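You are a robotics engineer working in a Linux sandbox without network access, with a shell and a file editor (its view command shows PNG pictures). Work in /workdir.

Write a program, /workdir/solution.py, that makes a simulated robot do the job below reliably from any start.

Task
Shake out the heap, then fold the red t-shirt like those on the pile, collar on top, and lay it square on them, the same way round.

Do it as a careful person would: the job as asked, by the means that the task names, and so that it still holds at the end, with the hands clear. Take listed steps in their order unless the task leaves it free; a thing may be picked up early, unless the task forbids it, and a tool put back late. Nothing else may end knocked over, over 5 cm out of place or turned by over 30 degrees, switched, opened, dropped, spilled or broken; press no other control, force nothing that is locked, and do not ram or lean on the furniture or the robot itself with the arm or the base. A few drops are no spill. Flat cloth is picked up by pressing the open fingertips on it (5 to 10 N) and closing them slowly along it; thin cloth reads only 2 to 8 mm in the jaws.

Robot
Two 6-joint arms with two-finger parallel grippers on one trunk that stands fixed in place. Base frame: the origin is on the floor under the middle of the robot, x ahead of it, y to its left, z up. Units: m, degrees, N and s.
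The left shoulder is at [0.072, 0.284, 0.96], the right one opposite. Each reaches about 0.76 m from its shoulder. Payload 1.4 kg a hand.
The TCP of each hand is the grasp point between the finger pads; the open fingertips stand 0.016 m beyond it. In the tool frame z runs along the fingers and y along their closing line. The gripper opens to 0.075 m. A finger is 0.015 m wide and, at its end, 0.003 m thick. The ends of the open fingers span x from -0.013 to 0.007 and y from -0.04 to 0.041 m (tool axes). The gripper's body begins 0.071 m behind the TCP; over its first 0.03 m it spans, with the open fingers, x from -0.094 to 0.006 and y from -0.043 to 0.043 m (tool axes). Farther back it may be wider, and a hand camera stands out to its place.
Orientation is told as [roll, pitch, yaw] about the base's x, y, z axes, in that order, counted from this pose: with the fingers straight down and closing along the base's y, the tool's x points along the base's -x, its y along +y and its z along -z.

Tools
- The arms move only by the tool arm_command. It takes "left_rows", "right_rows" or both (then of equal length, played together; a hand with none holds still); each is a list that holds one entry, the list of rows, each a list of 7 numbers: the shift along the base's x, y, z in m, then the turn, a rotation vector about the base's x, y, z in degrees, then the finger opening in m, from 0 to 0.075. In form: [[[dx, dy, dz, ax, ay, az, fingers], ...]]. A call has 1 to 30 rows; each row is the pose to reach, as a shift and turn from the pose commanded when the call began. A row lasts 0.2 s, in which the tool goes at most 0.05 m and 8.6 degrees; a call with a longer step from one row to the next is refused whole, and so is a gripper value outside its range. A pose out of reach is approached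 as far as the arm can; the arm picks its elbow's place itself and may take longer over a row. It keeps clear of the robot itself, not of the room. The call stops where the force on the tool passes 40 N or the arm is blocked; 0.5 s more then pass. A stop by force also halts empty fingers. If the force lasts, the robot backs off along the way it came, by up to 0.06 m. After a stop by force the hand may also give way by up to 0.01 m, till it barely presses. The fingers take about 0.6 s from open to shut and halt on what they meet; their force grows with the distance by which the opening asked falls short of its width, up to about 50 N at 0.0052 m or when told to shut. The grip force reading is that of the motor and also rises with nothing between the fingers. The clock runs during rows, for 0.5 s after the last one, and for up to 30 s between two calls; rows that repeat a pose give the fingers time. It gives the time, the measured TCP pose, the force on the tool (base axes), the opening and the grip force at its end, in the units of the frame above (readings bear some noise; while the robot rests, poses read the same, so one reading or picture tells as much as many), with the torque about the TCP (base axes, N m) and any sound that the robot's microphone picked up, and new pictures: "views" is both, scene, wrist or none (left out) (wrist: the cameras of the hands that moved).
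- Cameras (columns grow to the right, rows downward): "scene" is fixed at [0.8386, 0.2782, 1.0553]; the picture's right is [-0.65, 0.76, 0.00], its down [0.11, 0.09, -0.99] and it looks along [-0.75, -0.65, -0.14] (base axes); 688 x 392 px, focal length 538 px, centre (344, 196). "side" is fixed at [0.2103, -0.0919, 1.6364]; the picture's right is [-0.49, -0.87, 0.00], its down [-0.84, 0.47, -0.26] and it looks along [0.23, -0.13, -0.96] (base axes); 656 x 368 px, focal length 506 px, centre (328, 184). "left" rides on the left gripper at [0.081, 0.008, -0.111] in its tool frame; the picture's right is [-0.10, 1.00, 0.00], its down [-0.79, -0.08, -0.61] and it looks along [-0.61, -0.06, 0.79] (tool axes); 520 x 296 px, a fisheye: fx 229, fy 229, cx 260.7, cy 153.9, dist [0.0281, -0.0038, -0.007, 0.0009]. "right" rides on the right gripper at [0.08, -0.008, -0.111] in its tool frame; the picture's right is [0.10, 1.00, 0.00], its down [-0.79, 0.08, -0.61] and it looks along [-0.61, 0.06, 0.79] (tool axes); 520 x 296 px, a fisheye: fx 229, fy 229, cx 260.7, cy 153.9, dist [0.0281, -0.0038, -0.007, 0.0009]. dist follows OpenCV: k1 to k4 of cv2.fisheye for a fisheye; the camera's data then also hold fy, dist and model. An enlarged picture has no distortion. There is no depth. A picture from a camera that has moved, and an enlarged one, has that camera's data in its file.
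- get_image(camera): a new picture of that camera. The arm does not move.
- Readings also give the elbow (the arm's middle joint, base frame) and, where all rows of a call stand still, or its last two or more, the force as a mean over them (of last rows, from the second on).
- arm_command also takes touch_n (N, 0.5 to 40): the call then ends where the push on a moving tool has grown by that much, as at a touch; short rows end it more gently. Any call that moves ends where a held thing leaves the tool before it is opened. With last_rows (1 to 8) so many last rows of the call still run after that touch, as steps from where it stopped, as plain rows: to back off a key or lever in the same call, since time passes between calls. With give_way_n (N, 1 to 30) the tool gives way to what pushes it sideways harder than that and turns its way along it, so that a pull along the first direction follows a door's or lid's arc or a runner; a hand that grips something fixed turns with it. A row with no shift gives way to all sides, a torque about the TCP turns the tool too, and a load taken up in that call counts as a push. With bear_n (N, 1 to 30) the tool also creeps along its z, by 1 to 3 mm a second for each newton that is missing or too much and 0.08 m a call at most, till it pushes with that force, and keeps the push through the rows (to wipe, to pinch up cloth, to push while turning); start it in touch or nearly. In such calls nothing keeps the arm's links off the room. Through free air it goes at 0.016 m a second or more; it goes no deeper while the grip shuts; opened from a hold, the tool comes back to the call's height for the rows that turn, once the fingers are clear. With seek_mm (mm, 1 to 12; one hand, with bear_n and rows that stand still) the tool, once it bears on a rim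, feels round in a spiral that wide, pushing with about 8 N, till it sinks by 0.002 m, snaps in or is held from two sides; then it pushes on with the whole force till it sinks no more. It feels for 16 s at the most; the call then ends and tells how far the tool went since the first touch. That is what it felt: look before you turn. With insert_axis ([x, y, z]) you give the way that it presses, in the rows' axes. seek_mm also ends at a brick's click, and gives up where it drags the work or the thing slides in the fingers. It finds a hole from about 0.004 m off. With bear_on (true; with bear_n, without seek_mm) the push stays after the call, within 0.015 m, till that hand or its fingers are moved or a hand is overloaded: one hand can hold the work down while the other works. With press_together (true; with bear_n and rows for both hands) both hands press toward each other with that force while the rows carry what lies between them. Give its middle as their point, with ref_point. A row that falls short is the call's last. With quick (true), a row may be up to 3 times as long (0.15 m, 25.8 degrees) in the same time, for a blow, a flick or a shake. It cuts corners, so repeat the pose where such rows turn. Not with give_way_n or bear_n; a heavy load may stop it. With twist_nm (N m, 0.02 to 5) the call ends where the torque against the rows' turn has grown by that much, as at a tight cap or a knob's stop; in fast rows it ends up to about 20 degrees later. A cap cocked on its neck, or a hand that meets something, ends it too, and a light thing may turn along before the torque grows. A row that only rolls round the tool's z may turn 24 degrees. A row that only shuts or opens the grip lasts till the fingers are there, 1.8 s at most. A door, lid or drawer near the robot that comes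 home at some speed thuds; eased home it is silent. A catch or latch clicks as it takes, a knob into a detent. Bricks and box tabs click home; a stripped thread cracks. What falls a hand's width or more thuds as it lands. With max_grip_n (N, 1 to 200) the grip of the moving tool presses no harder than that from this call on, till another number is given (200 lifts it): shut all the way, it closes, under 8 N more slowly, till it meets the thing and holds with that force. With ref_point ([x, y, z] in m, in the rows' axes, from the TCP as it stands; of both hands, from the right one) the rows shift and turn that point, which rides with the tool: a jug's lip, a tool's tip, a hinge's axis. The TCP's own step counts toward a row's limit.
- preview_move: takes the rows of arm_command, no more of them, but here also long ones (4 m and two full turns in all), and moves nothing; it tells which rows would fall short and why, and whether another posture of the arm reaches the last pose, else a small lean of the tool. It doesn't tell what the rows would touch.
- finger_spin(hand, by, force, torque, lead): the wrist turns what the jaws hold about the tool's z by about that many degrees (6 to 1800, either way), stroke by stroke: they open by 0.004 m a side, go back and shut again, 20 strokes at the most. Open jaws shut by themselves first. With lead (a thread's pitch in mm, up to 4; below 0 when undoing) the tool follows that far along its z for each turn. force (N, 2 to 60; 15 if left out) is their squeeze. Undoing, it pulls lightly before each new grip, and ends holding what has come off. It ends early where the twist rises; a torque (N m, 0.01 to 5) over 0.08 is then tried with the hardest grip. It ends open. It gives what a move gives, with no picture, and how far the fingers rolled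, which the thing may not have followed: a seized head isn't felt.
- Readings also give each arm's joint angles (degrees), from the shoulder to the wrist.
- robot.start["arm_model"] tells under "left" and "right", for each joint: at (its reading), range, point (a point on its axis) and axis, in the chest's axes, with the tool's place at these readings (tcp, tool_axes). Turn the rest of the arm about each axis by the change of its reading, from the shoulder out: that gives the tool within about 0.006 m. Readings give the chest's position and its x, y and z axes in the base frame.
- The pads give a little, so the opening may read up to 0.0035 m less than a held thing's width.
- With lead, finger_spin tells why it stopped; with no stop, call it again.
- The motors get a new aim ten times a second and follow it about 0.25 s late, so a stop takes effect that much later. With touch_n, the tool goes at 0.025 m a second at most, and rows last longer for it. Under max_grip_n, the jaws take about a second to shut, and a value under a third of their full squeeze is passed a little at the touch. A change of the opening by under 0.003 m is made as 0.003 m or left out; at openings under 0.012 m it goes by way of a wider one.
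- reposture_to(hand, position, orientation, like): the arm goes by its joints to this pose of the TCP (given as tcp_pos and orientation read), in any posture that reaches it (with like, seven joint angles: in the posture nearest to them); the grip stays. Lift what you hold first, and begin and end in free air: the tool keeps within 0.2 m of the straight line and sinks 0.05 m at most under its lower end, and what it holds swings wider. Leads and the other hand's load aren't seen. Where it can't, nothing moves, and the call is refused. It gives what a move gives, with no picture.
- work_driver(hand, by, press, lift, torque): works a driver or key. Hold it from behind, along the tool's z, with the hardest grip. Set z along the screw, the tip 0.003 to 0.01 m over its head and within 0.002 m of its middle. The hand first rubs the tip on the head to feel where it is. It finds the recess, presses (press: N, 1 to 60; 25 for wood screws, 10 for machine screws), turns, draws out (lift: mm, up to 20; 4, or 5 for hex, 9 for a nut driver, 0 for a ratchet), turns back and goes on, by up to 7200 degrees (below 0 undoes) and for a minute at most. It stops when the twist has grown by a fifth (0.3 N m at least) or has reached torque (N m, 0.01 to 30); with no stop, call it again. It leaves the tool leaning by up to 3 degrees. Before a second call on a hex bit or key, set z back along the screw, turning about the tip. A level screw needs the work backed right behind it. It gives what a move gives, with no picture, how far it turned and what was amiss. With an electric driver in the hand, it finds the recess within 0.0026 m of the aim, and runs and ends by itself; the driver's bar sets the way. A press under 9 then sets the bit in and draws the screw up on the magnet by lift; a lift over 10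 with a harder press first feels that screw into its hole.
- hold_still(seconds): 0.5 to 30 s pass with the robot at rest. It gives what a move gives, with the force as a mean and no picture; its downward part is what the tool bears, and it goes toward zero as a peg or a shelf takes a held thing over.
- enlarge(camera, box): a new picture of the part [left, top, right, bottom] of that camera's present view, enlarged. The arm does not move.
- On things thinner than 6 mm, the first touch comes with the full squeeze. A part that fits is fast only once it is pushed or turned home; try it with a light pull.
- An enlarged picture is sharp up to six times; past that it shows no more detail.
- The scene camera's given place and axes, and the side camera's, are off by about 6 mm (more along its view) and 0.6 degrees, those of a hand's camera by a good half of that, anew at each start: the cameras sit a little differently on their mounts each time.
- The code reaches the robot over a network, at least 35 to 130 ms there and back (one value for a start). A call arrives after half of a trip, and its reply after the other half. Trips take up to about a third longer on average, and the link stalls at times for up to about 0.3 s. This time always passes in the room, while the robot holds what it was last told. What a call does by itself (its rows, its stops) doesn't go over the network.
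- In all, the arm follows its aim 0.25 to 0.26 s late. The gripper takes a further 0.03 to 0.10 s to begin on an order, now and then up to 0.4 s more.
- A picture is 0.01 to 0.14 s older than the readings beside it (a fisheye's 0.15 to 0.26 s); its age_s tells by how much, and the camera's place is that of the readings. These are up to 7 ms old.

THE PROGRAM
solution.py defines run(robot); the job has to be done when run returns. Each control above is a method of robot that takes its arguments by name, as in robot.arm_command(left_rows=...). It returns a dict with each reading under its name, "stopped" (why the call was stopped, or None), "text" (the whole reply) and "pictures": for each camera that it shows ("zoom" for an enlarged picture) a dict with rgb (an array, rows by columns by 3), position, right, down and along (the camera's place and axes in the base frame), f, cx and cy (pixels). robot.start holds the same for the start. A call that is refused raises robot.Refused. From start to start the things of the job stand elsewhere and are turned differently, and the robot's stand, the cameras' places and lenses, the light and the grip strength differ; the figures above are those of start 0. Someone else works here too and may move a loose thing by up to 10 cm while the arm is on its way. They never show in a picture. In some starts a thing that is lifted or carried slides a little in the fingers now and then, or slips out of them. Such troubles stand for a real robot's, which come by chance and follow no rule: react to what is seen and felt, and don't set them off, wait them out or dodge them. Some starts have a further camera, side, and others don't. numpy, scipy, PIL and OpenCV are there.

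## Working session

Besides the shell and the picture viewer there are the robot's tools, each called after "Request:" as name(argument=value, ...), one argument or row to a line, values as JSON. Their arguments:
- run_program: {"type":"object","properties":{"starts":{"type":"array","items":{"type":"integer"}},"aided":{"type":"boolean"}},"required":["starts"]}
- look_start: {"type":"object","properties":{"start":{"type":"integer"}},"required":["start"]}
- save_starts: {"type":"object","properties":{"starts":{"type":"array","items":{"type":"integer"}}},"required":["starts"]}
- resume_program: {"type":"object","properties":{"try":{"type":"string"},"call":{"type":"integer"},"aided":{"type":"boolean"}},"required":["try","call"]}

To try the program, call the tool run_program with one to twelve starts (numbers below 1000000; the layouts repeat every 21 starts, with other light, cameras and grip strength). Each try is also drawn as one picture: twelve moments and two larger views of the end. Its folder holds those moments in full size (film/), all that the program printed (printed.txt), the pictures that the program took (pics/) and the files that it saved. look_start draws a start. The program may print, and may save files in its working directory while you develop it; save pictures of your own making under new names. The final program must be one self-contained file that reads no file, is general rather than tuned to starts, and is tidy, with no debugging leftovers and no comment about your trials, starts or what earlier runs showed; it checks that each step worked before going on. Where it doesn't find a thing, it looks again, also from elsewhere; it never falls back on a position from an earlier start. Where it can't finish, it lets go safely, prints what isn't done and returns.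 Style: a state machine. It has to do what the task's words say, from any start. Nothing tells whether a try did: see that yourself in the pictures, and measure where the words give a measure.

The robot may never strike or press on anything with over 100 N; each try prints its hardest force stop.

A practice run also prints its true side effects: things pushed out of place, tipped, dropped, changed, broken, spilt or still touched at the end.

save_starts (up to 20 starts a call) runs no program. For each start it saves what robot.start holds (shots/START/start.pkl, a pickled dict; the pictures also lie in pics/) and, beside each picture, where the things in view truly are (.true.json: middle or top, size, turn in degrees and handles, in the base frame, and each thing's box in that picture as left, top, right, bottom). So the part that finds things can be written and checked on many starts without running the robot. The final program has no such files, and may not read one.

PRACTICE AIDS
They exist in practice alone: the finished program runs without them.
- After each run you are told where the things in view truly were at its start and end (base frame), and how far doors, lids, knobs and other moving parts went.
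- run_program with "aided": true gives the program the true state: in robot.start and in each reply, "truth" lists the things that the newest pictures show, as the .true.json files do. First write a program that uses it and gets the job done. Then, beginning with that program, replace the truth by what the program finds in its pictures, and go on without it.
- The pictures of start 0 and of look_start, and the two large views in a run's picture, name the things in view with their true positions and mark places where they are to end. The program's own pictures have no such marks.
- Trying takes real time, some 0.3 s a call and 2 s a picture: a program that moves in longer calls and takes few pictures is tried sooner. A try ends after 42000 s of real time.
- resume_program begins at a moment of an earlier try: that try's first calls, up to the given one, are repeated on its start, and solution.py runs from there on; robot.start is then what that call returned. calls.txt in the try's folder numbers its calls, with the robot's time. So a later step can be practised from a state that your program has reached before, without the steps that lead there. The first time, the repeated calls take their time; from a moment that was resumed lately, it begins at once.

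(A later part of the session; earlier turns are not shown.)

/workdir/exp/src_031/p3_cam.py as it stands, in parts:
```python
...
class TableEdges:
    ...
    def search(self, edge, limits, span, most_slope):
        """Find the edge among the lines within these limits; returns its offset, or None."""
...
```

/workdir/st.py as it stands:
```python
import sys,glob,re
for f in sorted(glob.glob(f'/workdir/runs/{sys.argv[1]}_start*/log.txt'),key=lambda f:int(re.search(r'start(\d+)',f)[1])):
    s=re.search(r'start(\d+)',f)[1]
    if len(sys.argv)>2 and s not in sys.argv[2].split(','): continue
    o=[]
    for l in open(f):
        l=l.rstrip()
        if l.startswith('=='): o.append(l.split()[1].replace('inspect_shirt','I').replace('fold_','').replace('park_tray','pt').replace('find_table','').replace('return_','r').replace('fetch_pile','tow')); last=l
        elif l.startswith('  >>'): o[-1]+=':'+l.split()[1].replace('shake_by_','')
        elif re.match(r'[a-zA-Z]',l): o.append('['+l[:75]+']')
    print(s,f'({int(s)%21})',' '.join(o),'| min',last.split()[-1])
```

View /workdir/view/a.jpg

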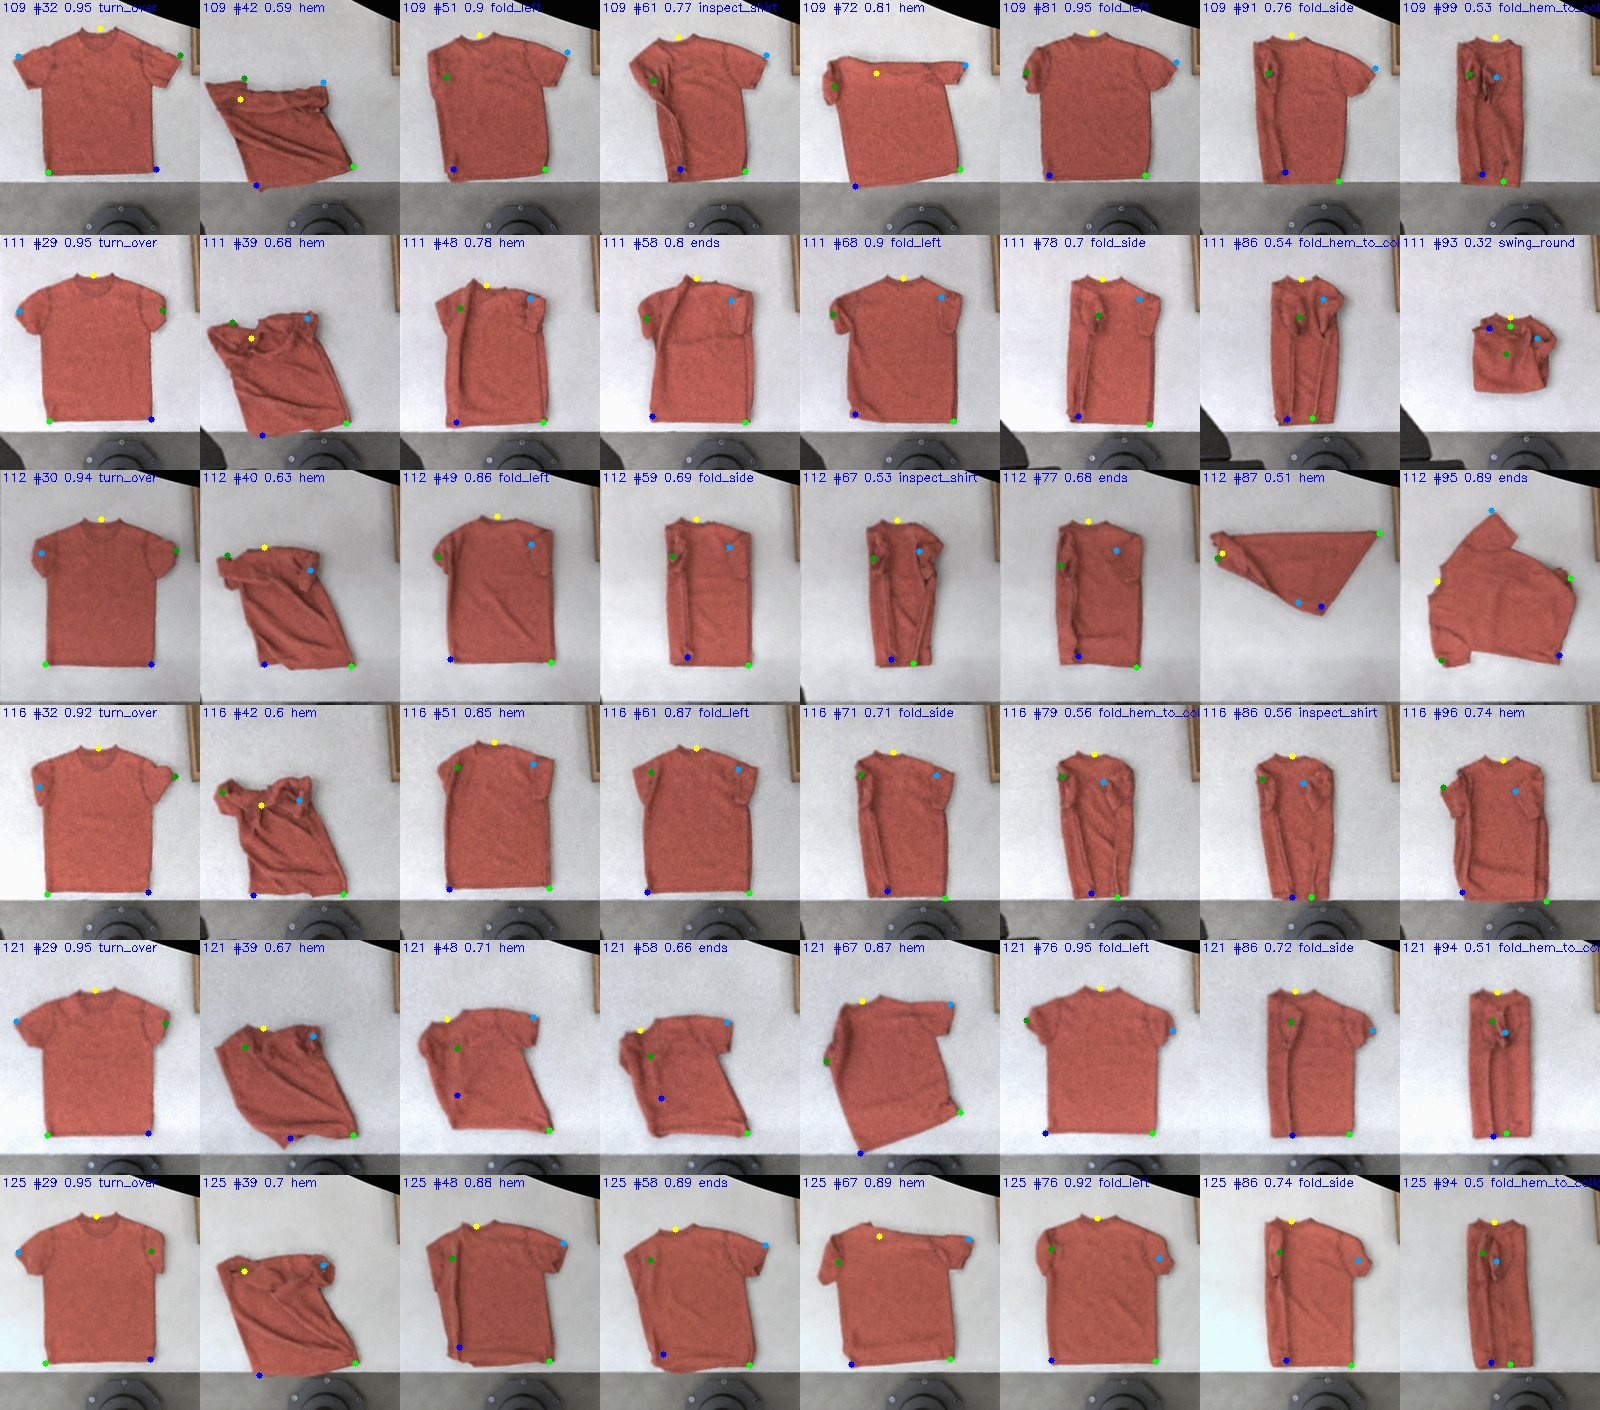

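```bash
cd /workdir; python3 st.py 030 2>&1 | cut -c1-330; grep -n "def cross_sleeves" -A32 exp/src_030/p6_moves.py exp/src_030/p8_job.py | cut -d- -f3- | cut -c1-170 | head -70
```

```text
86 (2)  pt pt I:ends I:hem I left right [fold_right: the right hand caught no cloth] right in_half turn_round check_turn tow tow tow tow tow stack check_stack check_stack [patted] rpile rpile rpile rpile [return_pile: the pile cannot be pushed to its place] rpile rtray rtray | min 135
89 (5)  pt pt I:ends [inspect_shirt: the right hand caught no cloth] I:ends [inspect_shirt: the right hand caught no cloth] I:ends [inspect_shirt: the right hand caught no cloth] I:ends I:hem I:cross_sleeves I:ends I:ends I:ends I:ends I:ends I:ends I | min 140
90 (6)  pt pt I:ends I:hem I:cross_sleeves I:ends I:ends I:ends I:ends I:ends I:ends I:ends I:ends I | min 142
93 (9)  pt pt I:ends I:hem I left right in_half turn_round check_turn tow tow tow stack check_stack [check_stack: stopped in row 4 (right hand): the held thing left the tool; t] check_stack [check_stack: right hand out of reach, approached as far as the arm can: row] [freeing the hands: right hand out of reach, approached as far
94 (10)  pt pt pt I:ends I:hem I left right in_half turn_round check_turn tow tow tow tow stack [stack: the left hand caught no cloth] stack [stack: the left hand caught no cloth] stack [stack: the left hand caught no cloth] stack [stack: the left hand caught no cloth] stack [stack: the left hand caught no cloth] stack [stack: t
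95 (11)  pt pt I:ends I:hem I:cross_sleeves I:ends I:ends I:ends I:ends I:ends I:hem I:hem I:ends I:hem I:ends I | min 140
98 (14)  pt pt I:ends [inspect_shirt: left hand out of reach, approached as far as the arm can: ro] [freeing the hands: left hand out of reach, approached as far as the arm can] I:ends [inspect_shirt: stopped in row 24 (left hand): the arm was blocked (arm near] I:ends [inspect_shirt: left hand out of reach, approached as far as
99 (15)  pt pt I:ends I:hem I left right in_half turn_round check_turn tow tow tow tow stack check_stack [patted] rpile rpile rpile rtray rtray finish [The shirt lies folded on the pile.] | min 108
101 (17)  pt pt I:ends I:hem I:cross_sleeves I:ends I:hem I left right in_half turn_round check_turn tow tow tow stack check_stack rpile rpile rpile rtray rtray finish [The shirt lies folded on the pile.] | min 131
102 (18)  pt pt pt I:ends I:hem I:cross_sleeves I:ends I:ends I:hem I left right in_half turn_round check_turn | min 136
103 (19)  pt pt I:ends I:hem I:cross_sleeves I:ends I:hem I left right in_half turn_round check_turn tow tow tow tow stack check_stack rpile rpile | min 137
104 (20)  pt pt I:ends I:hem I:cross_sleeves I:ends I:hem I left right in_half turn_round check_turn tow tow tow stack [stack: the left hand caught no cloth] stack [stack: the left hand caught no cloth] stack [stack: the left hand caught no cloth] stack [stack: the left hand caught no cloth] stack [stack: the left hand caught no
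exp/src_030/p8_job.py:227:    def cross_sleeves(self, cloth):
        """Lay the sleeves down crossed: when each hand then takes the other one, the shirt turns over."""
        points = {h: self.shirt.world(cloth.sleeve_hold(self.shirt, SIDE[h]) * [1, SIDE[h]]) for h in HANDS}
        poses = {h: nearest_to(h, at_height(point, PINCH_Z), self.shirt.angle, 15) for h, point in points.items()}
        self.take(cloth, poses, 0.035).lay_crossed(*self.crossed_sleeves)
        self.laid = 'crossed'
        return self.inspect_shirt

    # ---- folding

    def start_over(self, flaw):
        print(f'starting over: {flaw}')
        self.laid, self.stacked = None, False
        return self.return_pile if self.pile_away else self.inspect_shirt

    def fold_left(self):
        return self.fold('left', self.fold_right)

    def fold_right(self):
        return self.fold('right', self.fold_in_half)

    def fold(self, hand, then):
        cloth, side = self.find_shirt(), SIDE[hand]
        shirt = self.shirt = cloth.follow(self.shirt, side)
        flaw = cloth.flaw_of_side(shirt, side) or hand == 'right' and cloth.flaw_of_fold(shirt, 1)
        if flaw:
            return self.start_over(flaw)
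        fold_side(self.arms, cloth, shirt, hand)
        return then

    def fold_in_half(self):
        cloth = self.find_shirt()
        strip, half = cloth.body(self.shirt, FOLD_LINE)
```

```bash
cd /workdir; python3 seq.py 030 89,90,95,101,102,104 8 2 2>&1 | tail -3
```

```text
(no output)
```

View /workdir/view/a.jpg

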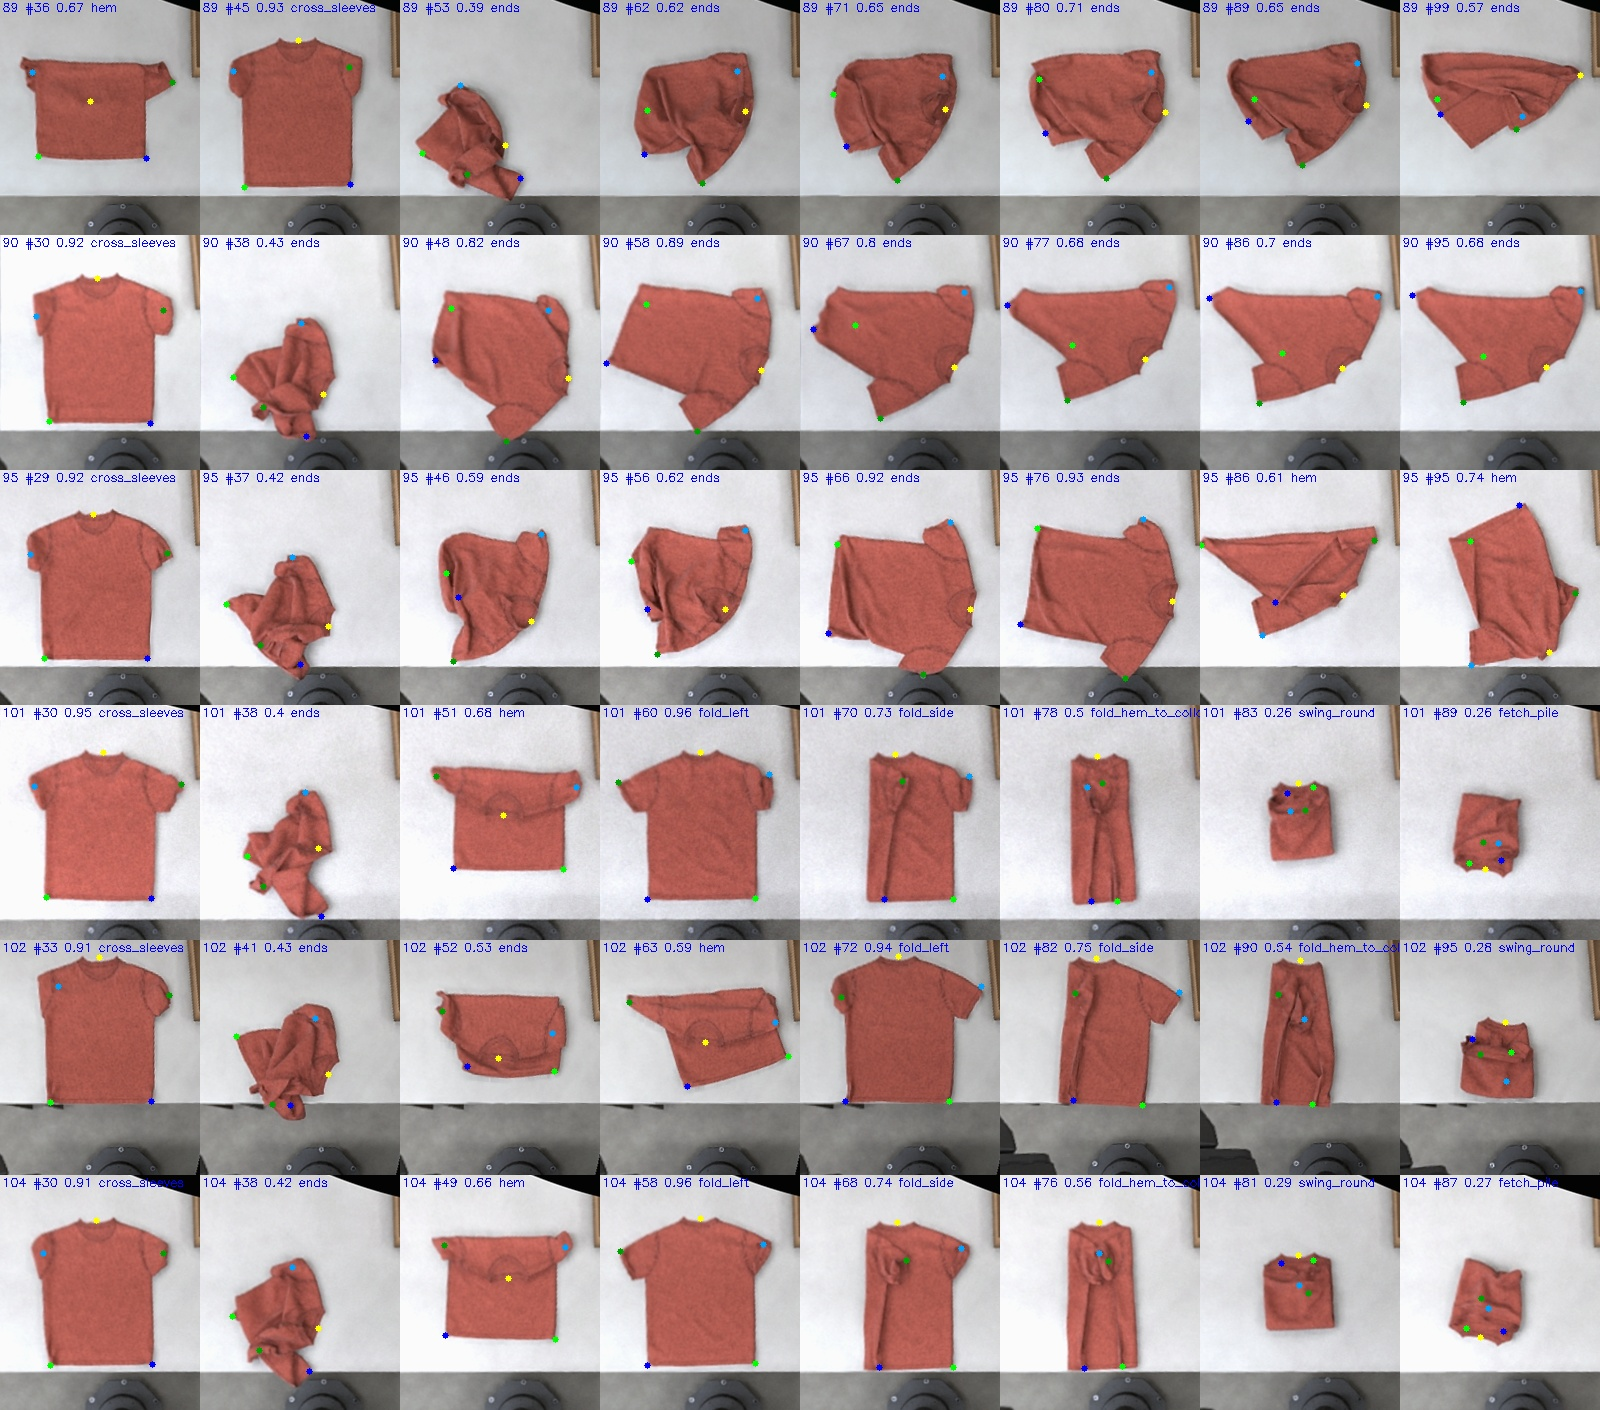

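```bash
cd /workdir; cat /tmp/r6.py; python3 /tmp/r6.py 031 fold_hem_to_collar 2>&1 | tail -30; python3 /tmp/q1.py 031 105,106,108,109,110,115 fold_in_half,turn_round,check_turn,check_stack 2>&1 | tail -2; cp view/a.jpg view/b.jpg
```

```text
import sys,glob; sys.path.insert(0,'/workdir')
from tops import *
for run in sys.argv[1].split(','):
  for f in sorted(glob.glob(f'/workdir/runs/{run}_start*/log.txt')):
    R=f.split('/')[-2]; txt=open(f).read().split('\n'); n=0; calls=[]
    for l in txt:
        if l.startswith('#'): n=int(l[1:].split()[0])
        if '> '+sys.argv[2] in l: calls.append(n)
    if not calls: continue
    L=load(R)
    for call in calls:
      k=next((k for k in range(call+1,min(call+6,len(L))) if L[k][1]=='arm_command' and L[k][2].get('right_rows',[[[1]]])[0][-1][-1]==0),None)
      if k is None: continue
      o=R[4:]
      for h in HANDS:
        if h+'_rows' not in L[k][2]: continue
        p,Rm=read_pose(L[k-1][3],h); y=Rm[:,1]*np.sign(Rm[0,1]); o+=f" | {h[0]} tip {p+FINGERTIP*Rm[:,2]} z{Rm[:,2].round(2)} axis {heading(y):.0f} up {np.degrees(np.arcsin(y[2])):.0f} w {L[k][3][h+'_gripper_width']*1000:.1f}"
      print(o)
start105 | l tip [0.329 0.044 0.755] z[ 0.03 -0.58 -0.81] axis 2 up 1 w 2.7 | r tip [ 0.345 -0.075  0.748] z[ 0.01  0.59 -0.81] axis 1 up 2 w 4.4
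start106 | l tip [0.31  0.058 0.748] z[ 0.04 -0.6  -0.8 ] axis 2 up 1 w 1.8 | r tip [ 0.314 -0.068  0.746] z[-0.02  0.58 -0.81] axis 2 up 0 w 1.8
start108 | l tip [0.309 0.065 0.741] z[ 0.06 -0.59 -0.8 ] axis 3 up 1 w 3.1 | r tip [ 0.312 -0.083  0.742] z[-0.03  0.58 -0.81] axis 4 up 0 w 1.9
start109 | l tip [0.379 0.093 0.748] z[ 0.   -0.59 -0.81] axis -2 up 1 w 4.5 | r tip [ 0.371 -0.037  0.752] z[ 0.04  0.6  -0.8 ] axis -1 up 2 w 2.2
start110 | l tip [0.331 0.083 0.742] z[ 0.04 -0.58 -0.82] axis 3 up 0 w 0.0 | r tip [ 0.346 -0.069  0.747] z[-0.01  0.59 -0.81] axis 4 up 2 w 3.2
start111 | l tip [0.34  0.054 0.742] z[ 0.03 -0.59 -0.8 ] axis 1 up 2 w 2.6 | r tip [ 0.328 -0.097  0.745] z[-0.    0.58 -0.81] axis 1 up 0 w 0.0
start115 | l tip [0.38  0.093 0.742] z[-0.01 -0.58 -0.81] axis -1 up 0 w 1.1 | r tip [ 0.383 -0.05   0.745] z[ 0.04  0.59 -0.81] axis -1 up 2 w 5.3
start116 | l tip [0.325 0.058 0.743] z[ 0.06 -0.6  -0.8 ] axis 4 up 2 w 3.4 | r tip [ 0.327 -0.094  0.746] z[-0.03  0.58 -0.81] axis 4 up 1 w 0.0
start116 | l tip [0.32  0.077 0.741] z[ 0.04 -0.58 -0.82] axis 4 up 0 w 0.0 | r tip [ 0.336 -0.057  0.748] z[-0.   0.6 -0.8] axis 4 up 3 w 3.4
start119 | l tip [0.32  0.037 0.754] z[ 0.02 -0.6  -0.8 ] axis -0 up 2 w 3.4 | r tip [ 0.322 -0.085  0.743] z[ 0.01  0.58 -0.81] axis -0 up 0 w 1.5
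start121 | l tip [0.32  0.057 0.744] z[ 0.03 -0.59 -0.8 ] axis 1 up 2 w 3.8 | r tip [ 0.32  -0.068  0.748] z[ 0.02  0.6  -0.8 ] axis 1 up 2 w 4.6
start125 | l tip [0.324 0.057 0.738] z[ 0.05 -0.59 -0.81] axis 3 up 1 w 3.0 | r tip [ 0.332 -0.081  0.745] z[-0.03  0.58 -0.82] axis 3 up 0 w 2.6
```

```bash
cd /workdir; cat > /tmp/s1.py <<'E'
"""side folds: hold vs widths"""
import re,glob,sys,numpy as np
rows=[]
for run in sys.argv[1].split(','):
  for d in sorted(glob.glob(f'/workdir/runs/{run}_start*')):
    L=open(d+'/log.txt').read().split('\n'); st=''; H={}; W={}
    for i,l in enumerate(L):
        if l.startswith('=='): st=l.split()[1]
        if '> fold_side' in l and st.startswith('fold'):
            m=re.search(r"(left|right) \{'\w+': array\(\[(.*?)\]\), '\w+': array\(\[(.*?)\]\)",l)
            if m: H[m[1]]=[float(x) for x in m[2].split(',')]+[float(x) for x in m[3].split(',')]; H[m[1]].append(float(re.search(r'Frame\(\[ *([\d.]+)',l)[1]))
        if 'widths' in l:
            s=int(l.split()[1]); w=eval(l[l.index('['):])
            if st=='fold_right' and 'left' in H: rows.append((H.pop('left'),'L',w,d[-8:]))
            if st=='fold_in_half' and s==-1 and 'right' in H: rows.append((H.pop('right'),'R',w,d[-8:]))
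for h,s,w,d in sorted(rows,key=lambda r:r[0][1]): print(d,s,h,w)
E
python3 /tmp/s1.py 031
```

```text
start112 R [0.303, 0.14, 0.022, 0.148, 0.302] [0.081, 0.088, 0.095, 0.101, 0.11, 0.121]
start111 R [0.309, 0.148, 0.023, 0.147, 0.325] [0.083, 0.09, 0.093, 0.095, 0.094, 0.111]
start109 L [0.292, 0.152, 0.028, 0.147, 0.353] [0.077, 0.082, 0.084, 0.094, 0.133, 0.144]
start116 L [0.32, 0.161, 0.024, 0.143, 0.33] [0.081, 0.086, 0.092, 0.093, 0.094, 0.097]
start105 R [0.321, 0.164, 0.025, 0.145, 0.318] [0.081, 0.087, 0.097, 0.098, 0.099, 0.101]
start116 R [0.315, 0.167, 0.02, 0.139, 0.313] [0.073, 0.087, 0.093, 0.095, 0.103, 0.104]
start125 L [0.317, 0.167, 0.024, 0.144, 0.324] [0.085, 0.085, 0.088, 0.088, 0.086, 0.086]
start115 L [0.3, 0.171, 0.025, 0.144, 0.377] [0.077, 0.083, 0.087, 0.088, 0.088, 0.092]
start116 L [0.319, 0.171, 0.029, 0.15, 0.333] [0.064, 0.077, 0.082, 0.088, 0.089, 0.091]
start110 L [0.324, 0.175, 0.03, 0.147, 0.334] [0.081, 0.093, 0.096, 0.098, 0.097, 0.096]
start112 L [0.317, 0.176, 0.024, 0.144, 0.312] [0.079, 0.083, 0.086, 0.086, 0.085, 0.092]
start119 L [0.333, 0.176, 0.024, 0.142, 0.305] [0.073, 0.073, 0.074, 0.073, 0.07, 0.069]
start106 R [0.332, 0.178, 0.028, 0.149, 0.292] [0.071, 0.084, 0.094, 0.098, 0.105, 0.11]
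start109 L [0.31, 0.182, 0.026, 0.144, 0.35] [0.082, 0.088, 0.093, 0.095, 0.098, 0.102]
start115 R [0.311, 0.184, 0.023, 0.143, 0.368] [0.088, 0.092, 0.094, 0.092, 0.089, 0.089]
start105 L [0.293, 0.186, 0.023, 0.144, 0.326] [0.073, 0.074, 0.075, 0.076, 0.085, 0.094]
start111 L [0.312, 0.197, 0.03, 0.139, 0.327] [0.09, 0.093, 0.095, 0.094, 0.093, 0.093]
start121 L [0.326, 0.2, 0.023, 0.147, 0.312] [0.079, 0.084, 0.086, 0.086, 0.084, 0.084]
start125 R [0.297, 0.202, 0.019, 0.147, 0.316] [0.087, 0.087, 0.084, 0.082, 0.082, 0.085]
start108 L [0.33, 0.204, 0.029, 0.145, 0.306] [0.079, 0.082, 0.083, 0.084, 0.085, 0.085]
start121 R [0.311, 0.206, 0.023, 0.149, 0.302] [0.084, 0.085, 0.086, 0.087, 0.088, 0.089]
start106 L [0.316, 0.215, 0.027, 0.147, 0.304] [0.077, 0.083, 0.086, 0.09, 0.094, 0.096]
start110 R [0.312, 0.216, 0.021, 0.149, 0.325] [0.097, 0.099, 0.101, 0.101, 0.098, 0.099]
start116 R [0.307, 0.225, 0.025, 0.145, 0.319] [0.08, 0.082, 0.082, 0.08, 0.081, 0.084]
start108 R [0.316, 0.226, 0.022, 0.149, 0.297] [0.091, 0.094, 0.096, 0.097, 0.098, 0.098]
start109 R [0.315, 0.227, 0.026, 0.139, 0.334] [0.092, 0.093, 0.094, 0.091, 0.087, 0.086]
start119 R [0.312, 0.234, 0.02, 0.147, 0.304] [0.07, 0.076, 0.076, 0.076, 0.079, 0.081]
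```

View /workdir/view/b.jpg

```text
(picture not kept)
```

```bash
cd /workdir; grep -n "tips = at_height(contact" exp/src_030/p7_slide.py exp/src_029/p7_slide.py | cut -c1-200; for r in 031_start105 031_start108 031_start119 031_start121 031_start125 031_start106 030_start86 030_start99 030_start101; do echo $r; grep -A4 "> push" runs/$r/log.txt | grep -E "^#|> push" | cut -c1-150 | head -9; done
```

```text
exp/src_030/p7_slide.py:174:        tips = at_height(contact.world([-back - (0.006 if hold[3] else 0.01), 0]), TABLE_Z + 0.009 + above)
exp/src_029/p7_slide.py:174:        tips = at_height(contact.world([-back - (0.006 if hold[3] else 0.01), 0]), TABLE_Z + 0.009 + above)
031_start105
  > push . [ -0.01    0.085 -90.    180.   ] [ 0.416 -0.226  1.037] [ 0.453 -0.493 -2.195]
#114 t383.8 39s | r [ 0.402 -0.091  0.756] F[-2 -2  3] w74.9 g0  stops so far: 3, the hardest at 40 N
#115 t384.7 57s | r [ 0.405 -0.11   0.756] F[3 7 2] w74.9 g0  stops so far: 3, the hardest at 40 N
#116 t385.6 47s | r [ 0.406 -0.118  0.757] F[-2 -2  1] w75.0 g0 stopped in row 2 (right hand): the force on the tool passed its limit at 40 N (the rea
  > push . [ -0.01    0.085 -90.    180.   ] [ 0.417 -0.226  1.028] [ 0.453 -0.493 -2.195]
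#119 t395.9 53s | r [ 0.403 -0.092  0.756] F[ 0 -1  1] w74.7 g0  stops so far: 4, the hardest at 40 N
#120 t396.9 65s | r [ 0.405 -0.11   0.756] F[3 8 3] w74.7 g0  stops so far: 4, the hardest at 40 N
#121 t398.0 58s | r [ 0.407 -0.118  0.757] F[-1 -1  0] w74.8 g0 stopped in row 2 (right hand): the force on the tool passed its limit at 40 N (the rea
  > push . [ -0.01    0.085 -90.    180.   ] [ 0.418 -0.226  0.656] [ 0.453 -0.493 -2.195]
031_start108
  > push . [  0.012   0.081 -90.    180.   ] [ 0.421 -0.232  2.439] [ 0.391 -0.518  4.211]
#90 t329.4 15s | r [ 0.426 -0.106  0.762] F[-3 -2  4] w74.9 g0 
#91 t330.4 4s | r [ 0.429 -0.118  0.763] F[ 2 10  7] w74.9 g0 
#92 t332.2 9s | r [ 0.419 -0.233  0.761] F[-1 -1  0] w74.9 g0 stopped in row 6 (right hand): the force on the tool passed its limit at 40 N (the readi
  > push . [ -0.017   0.081 -90.      0.   ] [ 0.421 -0.335  6.481] [ 0.476 -0.521 28.651]
#95 t345.1 17s | r [ 0.391 -0.202  0.792] F[0 0 2] w74.9 g0  stops so far: 1, the hardest at 40 N
#96 t346.3 3s | r [ 0.391 -0.202  0.758] F[-1  1  8] w74.9 g0  stops so far: 1, the hardest at 40 N
#97 t347.4 3s | r [ 0.395 -0.213  0.758] F[-1  8  7] w74.9 g0  stops so far: 1, the hardest at 40 N
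#98 t348.6 5s | r [ 0.4   -0.23   0.759] F[1 0 0] w74.9 g0 stopped in row 3 (right hand): the force on the tool passed its limit at 40 N (the readings
031_start119
  > push . [  0.006   0.086 -90.    180.   ] [ 0.424 -0.227  4.475] [ 0.427 -0.498  5.969]
#97 t341.5 56s | r [ 0.42  -0.093  0.762] F[-5 -6  5] w74.7 g0  stops so far: 3, the hardest at 40 N
#98 t342.5 69s | r [ 0.424 -0.105  0.761] F[ 3 11  6] w75.0 g0  stops so far: 3, the hardest at 40 N
#99 t343.5 39s | r [ 0.426 -0.112  0.762] F[0 0 0] w75.0 g0 stopped in row 2 (right hand): the force on the tool passed its limit at 40 N (the reading
  > push . [  0.007   0.086 -90.    180.   ] [ 0.425 -0.226  4.787] [ 0.427 -0.498  5.969]
#102 t353.9 42s | r [ 0.422 -0.091  0.761] F[-4 -4  4] w75.0 g0  stops so far: 4, the hardest at 40 N
#103 t354.9 51s | r [ 0.426 -0.105  0.761] F[ 3 10  5] w75.0 g0  stops so far: 4, the hardest at 40 N
#104 t356.4 31s | r [ 0.428 -0.169  0.762] F[-1 -1  0] w75.0 g0 stopped in row 4 (right hand): the force on the tool passed its limit at 40 N (the rea
  > push . [  0.008   0.086 -90.    180.   ] [ 0.425 -0.269  5.732] [ 0.427 -0.498  5.969]
031_start121
  > push . [ -0.033   0.08  -90.    180.   ] [ 0.419 -0.243 -5.768] [ 0.504 -0.503  7.501]
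#127 t452.1 12s | r [ 0.399 -0.109  0.757] F[-3 -2  3] w74.5 g0 
#128 t453.1 11s | r [ 0.401 -0.123  0.758] F[ 4 11  4] w74.5 g0 
#129 t457.2 129s | r [ 0.452 -0.376  0.864] F[ 1  0 -1] w74.5 g0 
031_start125
031_start106
030_start86
  > push . [  0.016   0.087 -90.    180.   ] [ 0.417 -0.233  1.417] [  0.353  -0.476 -54.266]
#103 t375.4 11s | r [ 0.431 -0.086  0.766] F[-2 -1  1] w74.8 g0 
#104 t376.4 4s | r [ 0.431 -0.121  0.76 ] F[ 6  7 -1] w74.8 g0 
#105 t381.6 152s | r [ 0.411 -0.397  0.868] F[ 6 -1 -2] w74.8 g0 
  > push . [-0.099  0.016  0.     0.   ] [  0.38   -0.447 -59.949] [  0.436  -0.574 -80.804]
#107 t391.1 28s | r [ 0.329 -0.295  0.767] F[ 1 -1  3] w75.1 g0 
#108 t392.1 22s | r [ 0.341 -0.326  0.764] F[-2  1  1] w75.1 g0 
#109 t396.1 108s | r [ 0.435 -0.41   0.878] F[ 0 -1 -2] w75.1 g0 
  > push . [-0.099 -0.027 -0.     0.   ] [  0.435  -0.584 -90.256] [  0.559  -0.836 -31.754]
030_start99
  > push . [ -0.01    0.083 -90.    180.   ] [ 0.425 -0.229  6.216] [ 0.484 -0.494  2.957]
#83 t305.0 12s | r [ 0.404 -0.094  0.768] F[-2 -1  2] w74.5 g0 
#84 t306.0 12s | r [ 0.404 -0.128  0.758] F[ 4  5 -1] w74.5 g0 
#85 t309.9 143s | r [ 0.466 -0.358  0.876] F[ 1 -2 -2] w74.5 g0 
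  > push . [ -0.013   0.083 -90.      0.   ] [ 0.455 -0.501  7.054] [ 0.529 -0.74  19.595]
#87 t319.6 26s | r [ 0.433 -0.364  0.768] F[2 0 2] w74.9 g0 
#88 t320.6 37s | r [ 0.437 -0.397  0.769] F[-1  2  2] w74.9 g0 
#89 t324.6 194s | r [ 0.47  -0.609  0.874] F[-4  1 -2] w74.9 g0 
030_start101
  > push . [ -0.003   0.084 -90.    180.   ] [ 0.412 -0.224 -0.166] [ 0.421 -0.514 -2.973]
#108 t369.3 11s | r [ 0.41  -0.09   0.768] F[-4 -4  2] w74.8 g0 
#109 t370.3 2s | r [ 0.407 -0.122  0.76 ] F[ 5  6 -3] w74.8 g0 
#110 t374.3 74s | r [ 0.423 -0.377  0.877] F[ 0  0 -3] w74.8 g0 
  > push . [ -0.005   0.084 -90.      0.   ] [ 0.417 -0.515 -4.251] [ 0.414 -0.735 -7.011]
#112 t384.1 15s | r [ 0.427 -0.377  0.766] F[0 0 2] w74.8 g0 
#113 t385.1 13s | r [ 0.425 -0.408  0.762] F[3 2 0] w74.8 g0 
#114 t389.1 101s | r [ 0.427 -0.593  0.873] F[ 0  1 -4] w74.8 g0 
```

```bash
cd /workdir; grep -B7 -A3 "stopped in row" runs/031_start105/log.txt | grep -v truth | cut -c1-210 | head -44; grep -B5 "stopped in row" runs/031_start119/log.txt | grep -v truth | cut -c1-210 | head -24
```

```text
    offset right [0.35  0.141 0.742] [0.002 0.002]
#33 t103.5 35s | l [0.51  0.354 0.93 ] F[-1  0  1] w35.0 g0 | r [0.351 0.15  0.762] F[-5 -7  4] w35.1 g0 
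#34 t106.7 102s | l [0.51  0.354 0.93 ] F[0 0 1] w35.0 g0 | r [0.352 0.151 0.776] F[-4 -6  0] w3.2 g50 
#35 t110.0 151s | l [0.638 0.192 0.826] F[-10   3   2] w35.0 g0 | r [0.346 0.114 0.784] F[ 2  3 -1] w3.2 g50 
    offset left [0.635 0.202 0.742] [ 0.005 -0.01 ]
#36 t112.5 144s | l [0.624 0.185 0.771] F[ 7 -2 -2] w35.0 g0 | r [0.346 0.114 0.783] F[0 1 1] w3.2 g50 stopped in row 7 (left hand): the force on the tool passed its limit at 40 N (the readings are from after t
inspect_shirt: stopped in row 7 (left hand): the force on the tool passed its limit at 40 N (the readings are from after the stop); the commanded pose is now the measured one
#37 t114.4 77s | l [0.615 0.184 0.898] F[-2  1  0] w31.0 g0 | r [0.33  0.081 0.876] F[-2  0 -2] w30.2 g0  stops so far: 1, the hardest at 40 N
== inspect_shirt call 37 t 114 min 32
#38 t115.4 6s | l [0.593 0.195 0.881] F[ 9 -3  0] w28.1 g0 | r [0.338 0.086 0.891] F[0 1 1] w27.2 g0 stopped in row 3 (left hand): the force on the tool passed its limit at 40 N (the readings are from after the
inspect_shirt: stopped in row 3 (left hand): the force on the tool passed its limit at 40 N (the readings are from after the stop); the commanded pose is now the measured one
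#39 t117.8 9s | l [0.587 0.194 0.951] F[ 5 -1  1] w31.0 g0 | r [0.321 0.054 0.976] F[0 0 0] w30.2 g0 stopped in row 7 (left hand): the force on the tool passed its limit at 40 N (the readings are from after the
freeing the hands: stopped in row 7 (left hand): the force on the tool passed its limit at 40 N (the readings are from after the stop); the commanded pose is now the measured one
#40 t119.5 6s | l [0.582 0.195 0.985] F[-10   3  -7] w31.0 g0 | r [0.322 0.055 1.012] F[ 0  0 -3] w30.2 g0  stops so far: 3, the hardest at 40 N
== inspect_shirt call 40 t 120 min 32
#41 t124.9 23s | l [0.377 0.349 1.224] F[2 0 4] w0.0 g39 | r [ 0.359 -0.049  1.35 ] F[ 0 -1  0] w0.0 g39  stops so far: 3, the hardest at 40 N
--
#113 t379.0 43s | r [ 0.429 -0.167  1.344] F[1 2 4] w0.0 g39  stops so far: 3, the hardest at 40 N
    find_pile . . -> Box([ 0.416 -0.226 91.037] [0.173 0.205])
    plan_slide Box([ 0.416 -0.226  1.037] [0.201 0.17 ]) [ 0.458 -0.656  2.588] [0.014 0.014 7.   ] . . -> ([ -0.01    0.085 -90.    180.   ], [ 0.453 -0.493 -2.195])
  > push . [ -0.01    0.085 -90.    180.   ] [ 0.416 -0.226  1.037] [ 0.453 -0.493 -2.195]
#114 t383.8 39s | r [ 0.402 -0.091  0.756] F[-2 -2  3] w74.9 g0  stops so far: 3, the hardest at 40 N
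#115 t384.7 57s | r [ 0.405 -0.11   0.756] F[3 7 2] w74.9 g0  stops so far: 3, the hardest at 40 N
#116 t385.6 47s | r [ 0.406 -0.118  0.757] F[-2 -2  1] w75.0 g0 stopped in row 2 (right hand): the force on the tool passed its limit at 40 N (the readings are from after the stop); the commanded pose is now th
return_pile: stopped in row 2 (right hand): the force on the tool passed its limit at 40 N (the readings are from after the stop); the commanded pose is now the measured one
#117 t387.6 10s | l [0.378 0.347 1.224] F[-2  0 -4] w30.0 g0 | r [ 0.407 -0.097  0.856] F[ 1 -1 -2] w30.4 g0  stops so far: 4, the hardest at 40 N
== return_pile call 117 t 388 min 132
#118 t391.2 16s | r [ 0.43  -0.168  1.343] F[0 1 2] w0.0 g39  stops so far: 4, the hardest at 40 N
    find_pile . . -> Box([ 0.417 -0.226 91.028] [0.174 0.205])
    plan_slide Box([ 0.417 -0.226  1.028] [0.201 0.17 ]) [ 0.458 -0.656  2.588] [0.014 0.014 7.   ] . . -> ([ -0.01    0.085 -90.    180.   ], [ 0.453 -0.493 -2.195])
  > push . [ -0.01    0.085 -90.    180.   ] [ 0.417 -0.226  1.028] [ 0.453 -0.493 -2.195]
#119 t395.9 53s | r [ 0.403 -0.092  0.756] F[ 0 -1  1] w74.7 g0  stops so far: 4, the hardest at 40 N
#120 t396.9 65s | r [ 0.405 -0.11   0.756] F[3 8 3] w74.7 g0  stops so far: 4, the hardest at 40 N
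#121 t398.0 58s | r [ 0.407 -0.118  0.757] F[-1 -1  0] w74.8 g0 stopped in row 2 (right hand): the force on the tool passed its limit at 40 N (the readings are from after the stop); the commanded pose is now th
return_pile: stopped in row 2 (right hand): the force on the tool passed its limit at 40 N (the readings are from after the stop); the commanded pose is now the measured one
#122 t400.0 9s | l [0.383 0.347 1.232] F[-2  0 -3] w30.0 g0 | r [ 0.406 -0.098  0.861] F[ 1  0 -2] w30.2 g0  stops so far: 5, the hardest at 40 N
== return_pile call 122 t 400 min 135
#123 t403.5 17s | r [ 0.431 -0.168  1.346] F[0 2 1] w0.0 g39  stops so far: 5, the hardest at 40 N
    find_pile . . -> Box([ 0.418 -0.226 90.656] [0.173 0.205])
    plan_slide Box([ 0.418 -0.226  0.656] [0.201 0.17 ]) [ 0.458 -0.656  2.588] [0.014 0.014 7.   ] . . -> ([ -0.01    0.085 -90.    180.   ], [ 0.453 -0.493 -2.195])
  > push . [ -0.01    0.085 -90.    180.   ] [ 0.418 -0.226  0.656] [ 0.453 -0.493 -2.195]
#124 t408.2 40s | r [ 0.406 -0.09   0.756] F[-1 -1  2] w74.6 g0  stops so far: 5, the hardest at 40 N
#125 t409.2 50s | r [ 0.407 -0.111  0.756] F[3 8 3] w74.6 g0  stops so far: 5, the hardest at 40 N
#126 t412.3 57s | r [ 0.453 -0.386  0.755] F[1 0 0] w74.7 g0 stopped in row 14 (right hand): the force on the tool passed its limit at 40 N (the readings are from after the stop); the commanded pose is now the 
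    offset left [0.586 0.085 0.748] [ 0.01  -0.002]
    offset right [ 0.57  -0.054  0.748] [-0.002  0.   ]
#72 t250.2 58s | l [0.599 0.081 0.768] F[1 0 4] w35.0 g0 | r [ 0.572 -0.063  0.759] F[0 0 3] w35.0 g0 
#73 t258.1 358s | l [0.591 0.079 0.761] F[ 4 -1  0] w4.3 g58 | r [ 0.571 -0.06   0.762] F[ 0 -1  0] w6.2 g29 stopped in row 10 (left hand): the force on the tool passed its limit at 40 N (the readings are from 
stack: stopped in row 10 (left hand): the force on the tool passed its limit at 40 N (the readings are from after the stop); the commanded pose is now the measured one
--
    offset left [0.588 0.081 0.748] [ 0.006 -0.   ]
    offset right [ 0.58  -0.059  0.748] [-0.006 -0.   ]
#77 t271.6 70s | l [0.593 0.081 0.769] F[-4  0  2] w35.0 g0 | r [ 0.578 -0.068  0.76 ] F[-1 -1  3] w35.0 g0  stops so far: 1, the hardest at 40 N
#78 t275.6 237s | l [0.585 0.083 0.786] F[-7  2 -2] w2.2 g13 | r [ 0.569 -0.069  0.768] F[ 1  1 -2] w5.3 g58  stops so far: 1, the hardest at 40 N
#79 t278.2 109s | l [0.593 0.074 0.769] F[-15   5   5] w35.3 g0 | r [ 0.57  -0.069  0.769] F[ 0 -1 -2] w5.3 g58  stops so far: 1, the hardest at 40 N
#80 t280.8 166s | l [0.591 0.073 0.765] F[ 4 -1  0] w4.7 g58 | r [ 0.571 -0.069  0.768] F[-1  0  0] w5.3 g58 stopped in row 8 (left hand): the force on the tool passed its limit at 40 N (the readings are from a
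stack: stopped in row 8 (left hand): the force on the tool passed its limit at 40 N (the readings are from after the stop); the commanded pose is now the measured one
#81 t283.2 130s | l [0.58  0.103 0.836] F[ 9 -1  0] w29.5 g0 | r [ 0.57  -0.097  0.874] F[0 0 0] w30.4 g0 stopped in row 7 (left hand): the force on the tool passed its limit at 40 N (the readings are from afte
freeing the hands: stopped in row 7 (left hand): the force on the tool passed its limit at 40 N (the readings are from after the stop); the commanded pose is now the measured one
--
    find_pile . . -> Box([ 0.424 -0.227  4.475] [0.205 0.173])
    plan_slide Box([ 0.424 -0.227  4.475] [0.202 0.171]) [  0.451  -0.724 -14.877] [0.014 0.014 7.   ] . . -> ([  0.006   0.086 -90.    180.   ], [ 0.427 -0.498  5.969])
  > push . [  0.006   0.086 -90.    180.   ] [ 0.424 -0.227  4.475] [ 0.427 -0.498  5.969]
#97 t341.5 56s | r [ 0.42  -0.093  0.762] F[-5 -6  5] w74.7 g0  stops so far: 3, the hardest at 40 N
#98 t342.5 69s | r [ 0.424 -0.105  0.761] F[ 3 11  6] w75.0 g0  stops so far: 3, the hardest at 40 N
#99 t343.5 39s | r [ 0.426 -0.112  0.762] F[0 0 0] w75.0 g0 stopped in row 2 (right hand): the force on the tool passed its limit at 40 N (the readings are from after the stop); the commanded pose is now the me
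return_pile: stopped in row 2 (right hand): the force on the tool passed its limit at 40 N (the readings are from after the stop); the commanded pose is now the measured one
--
```

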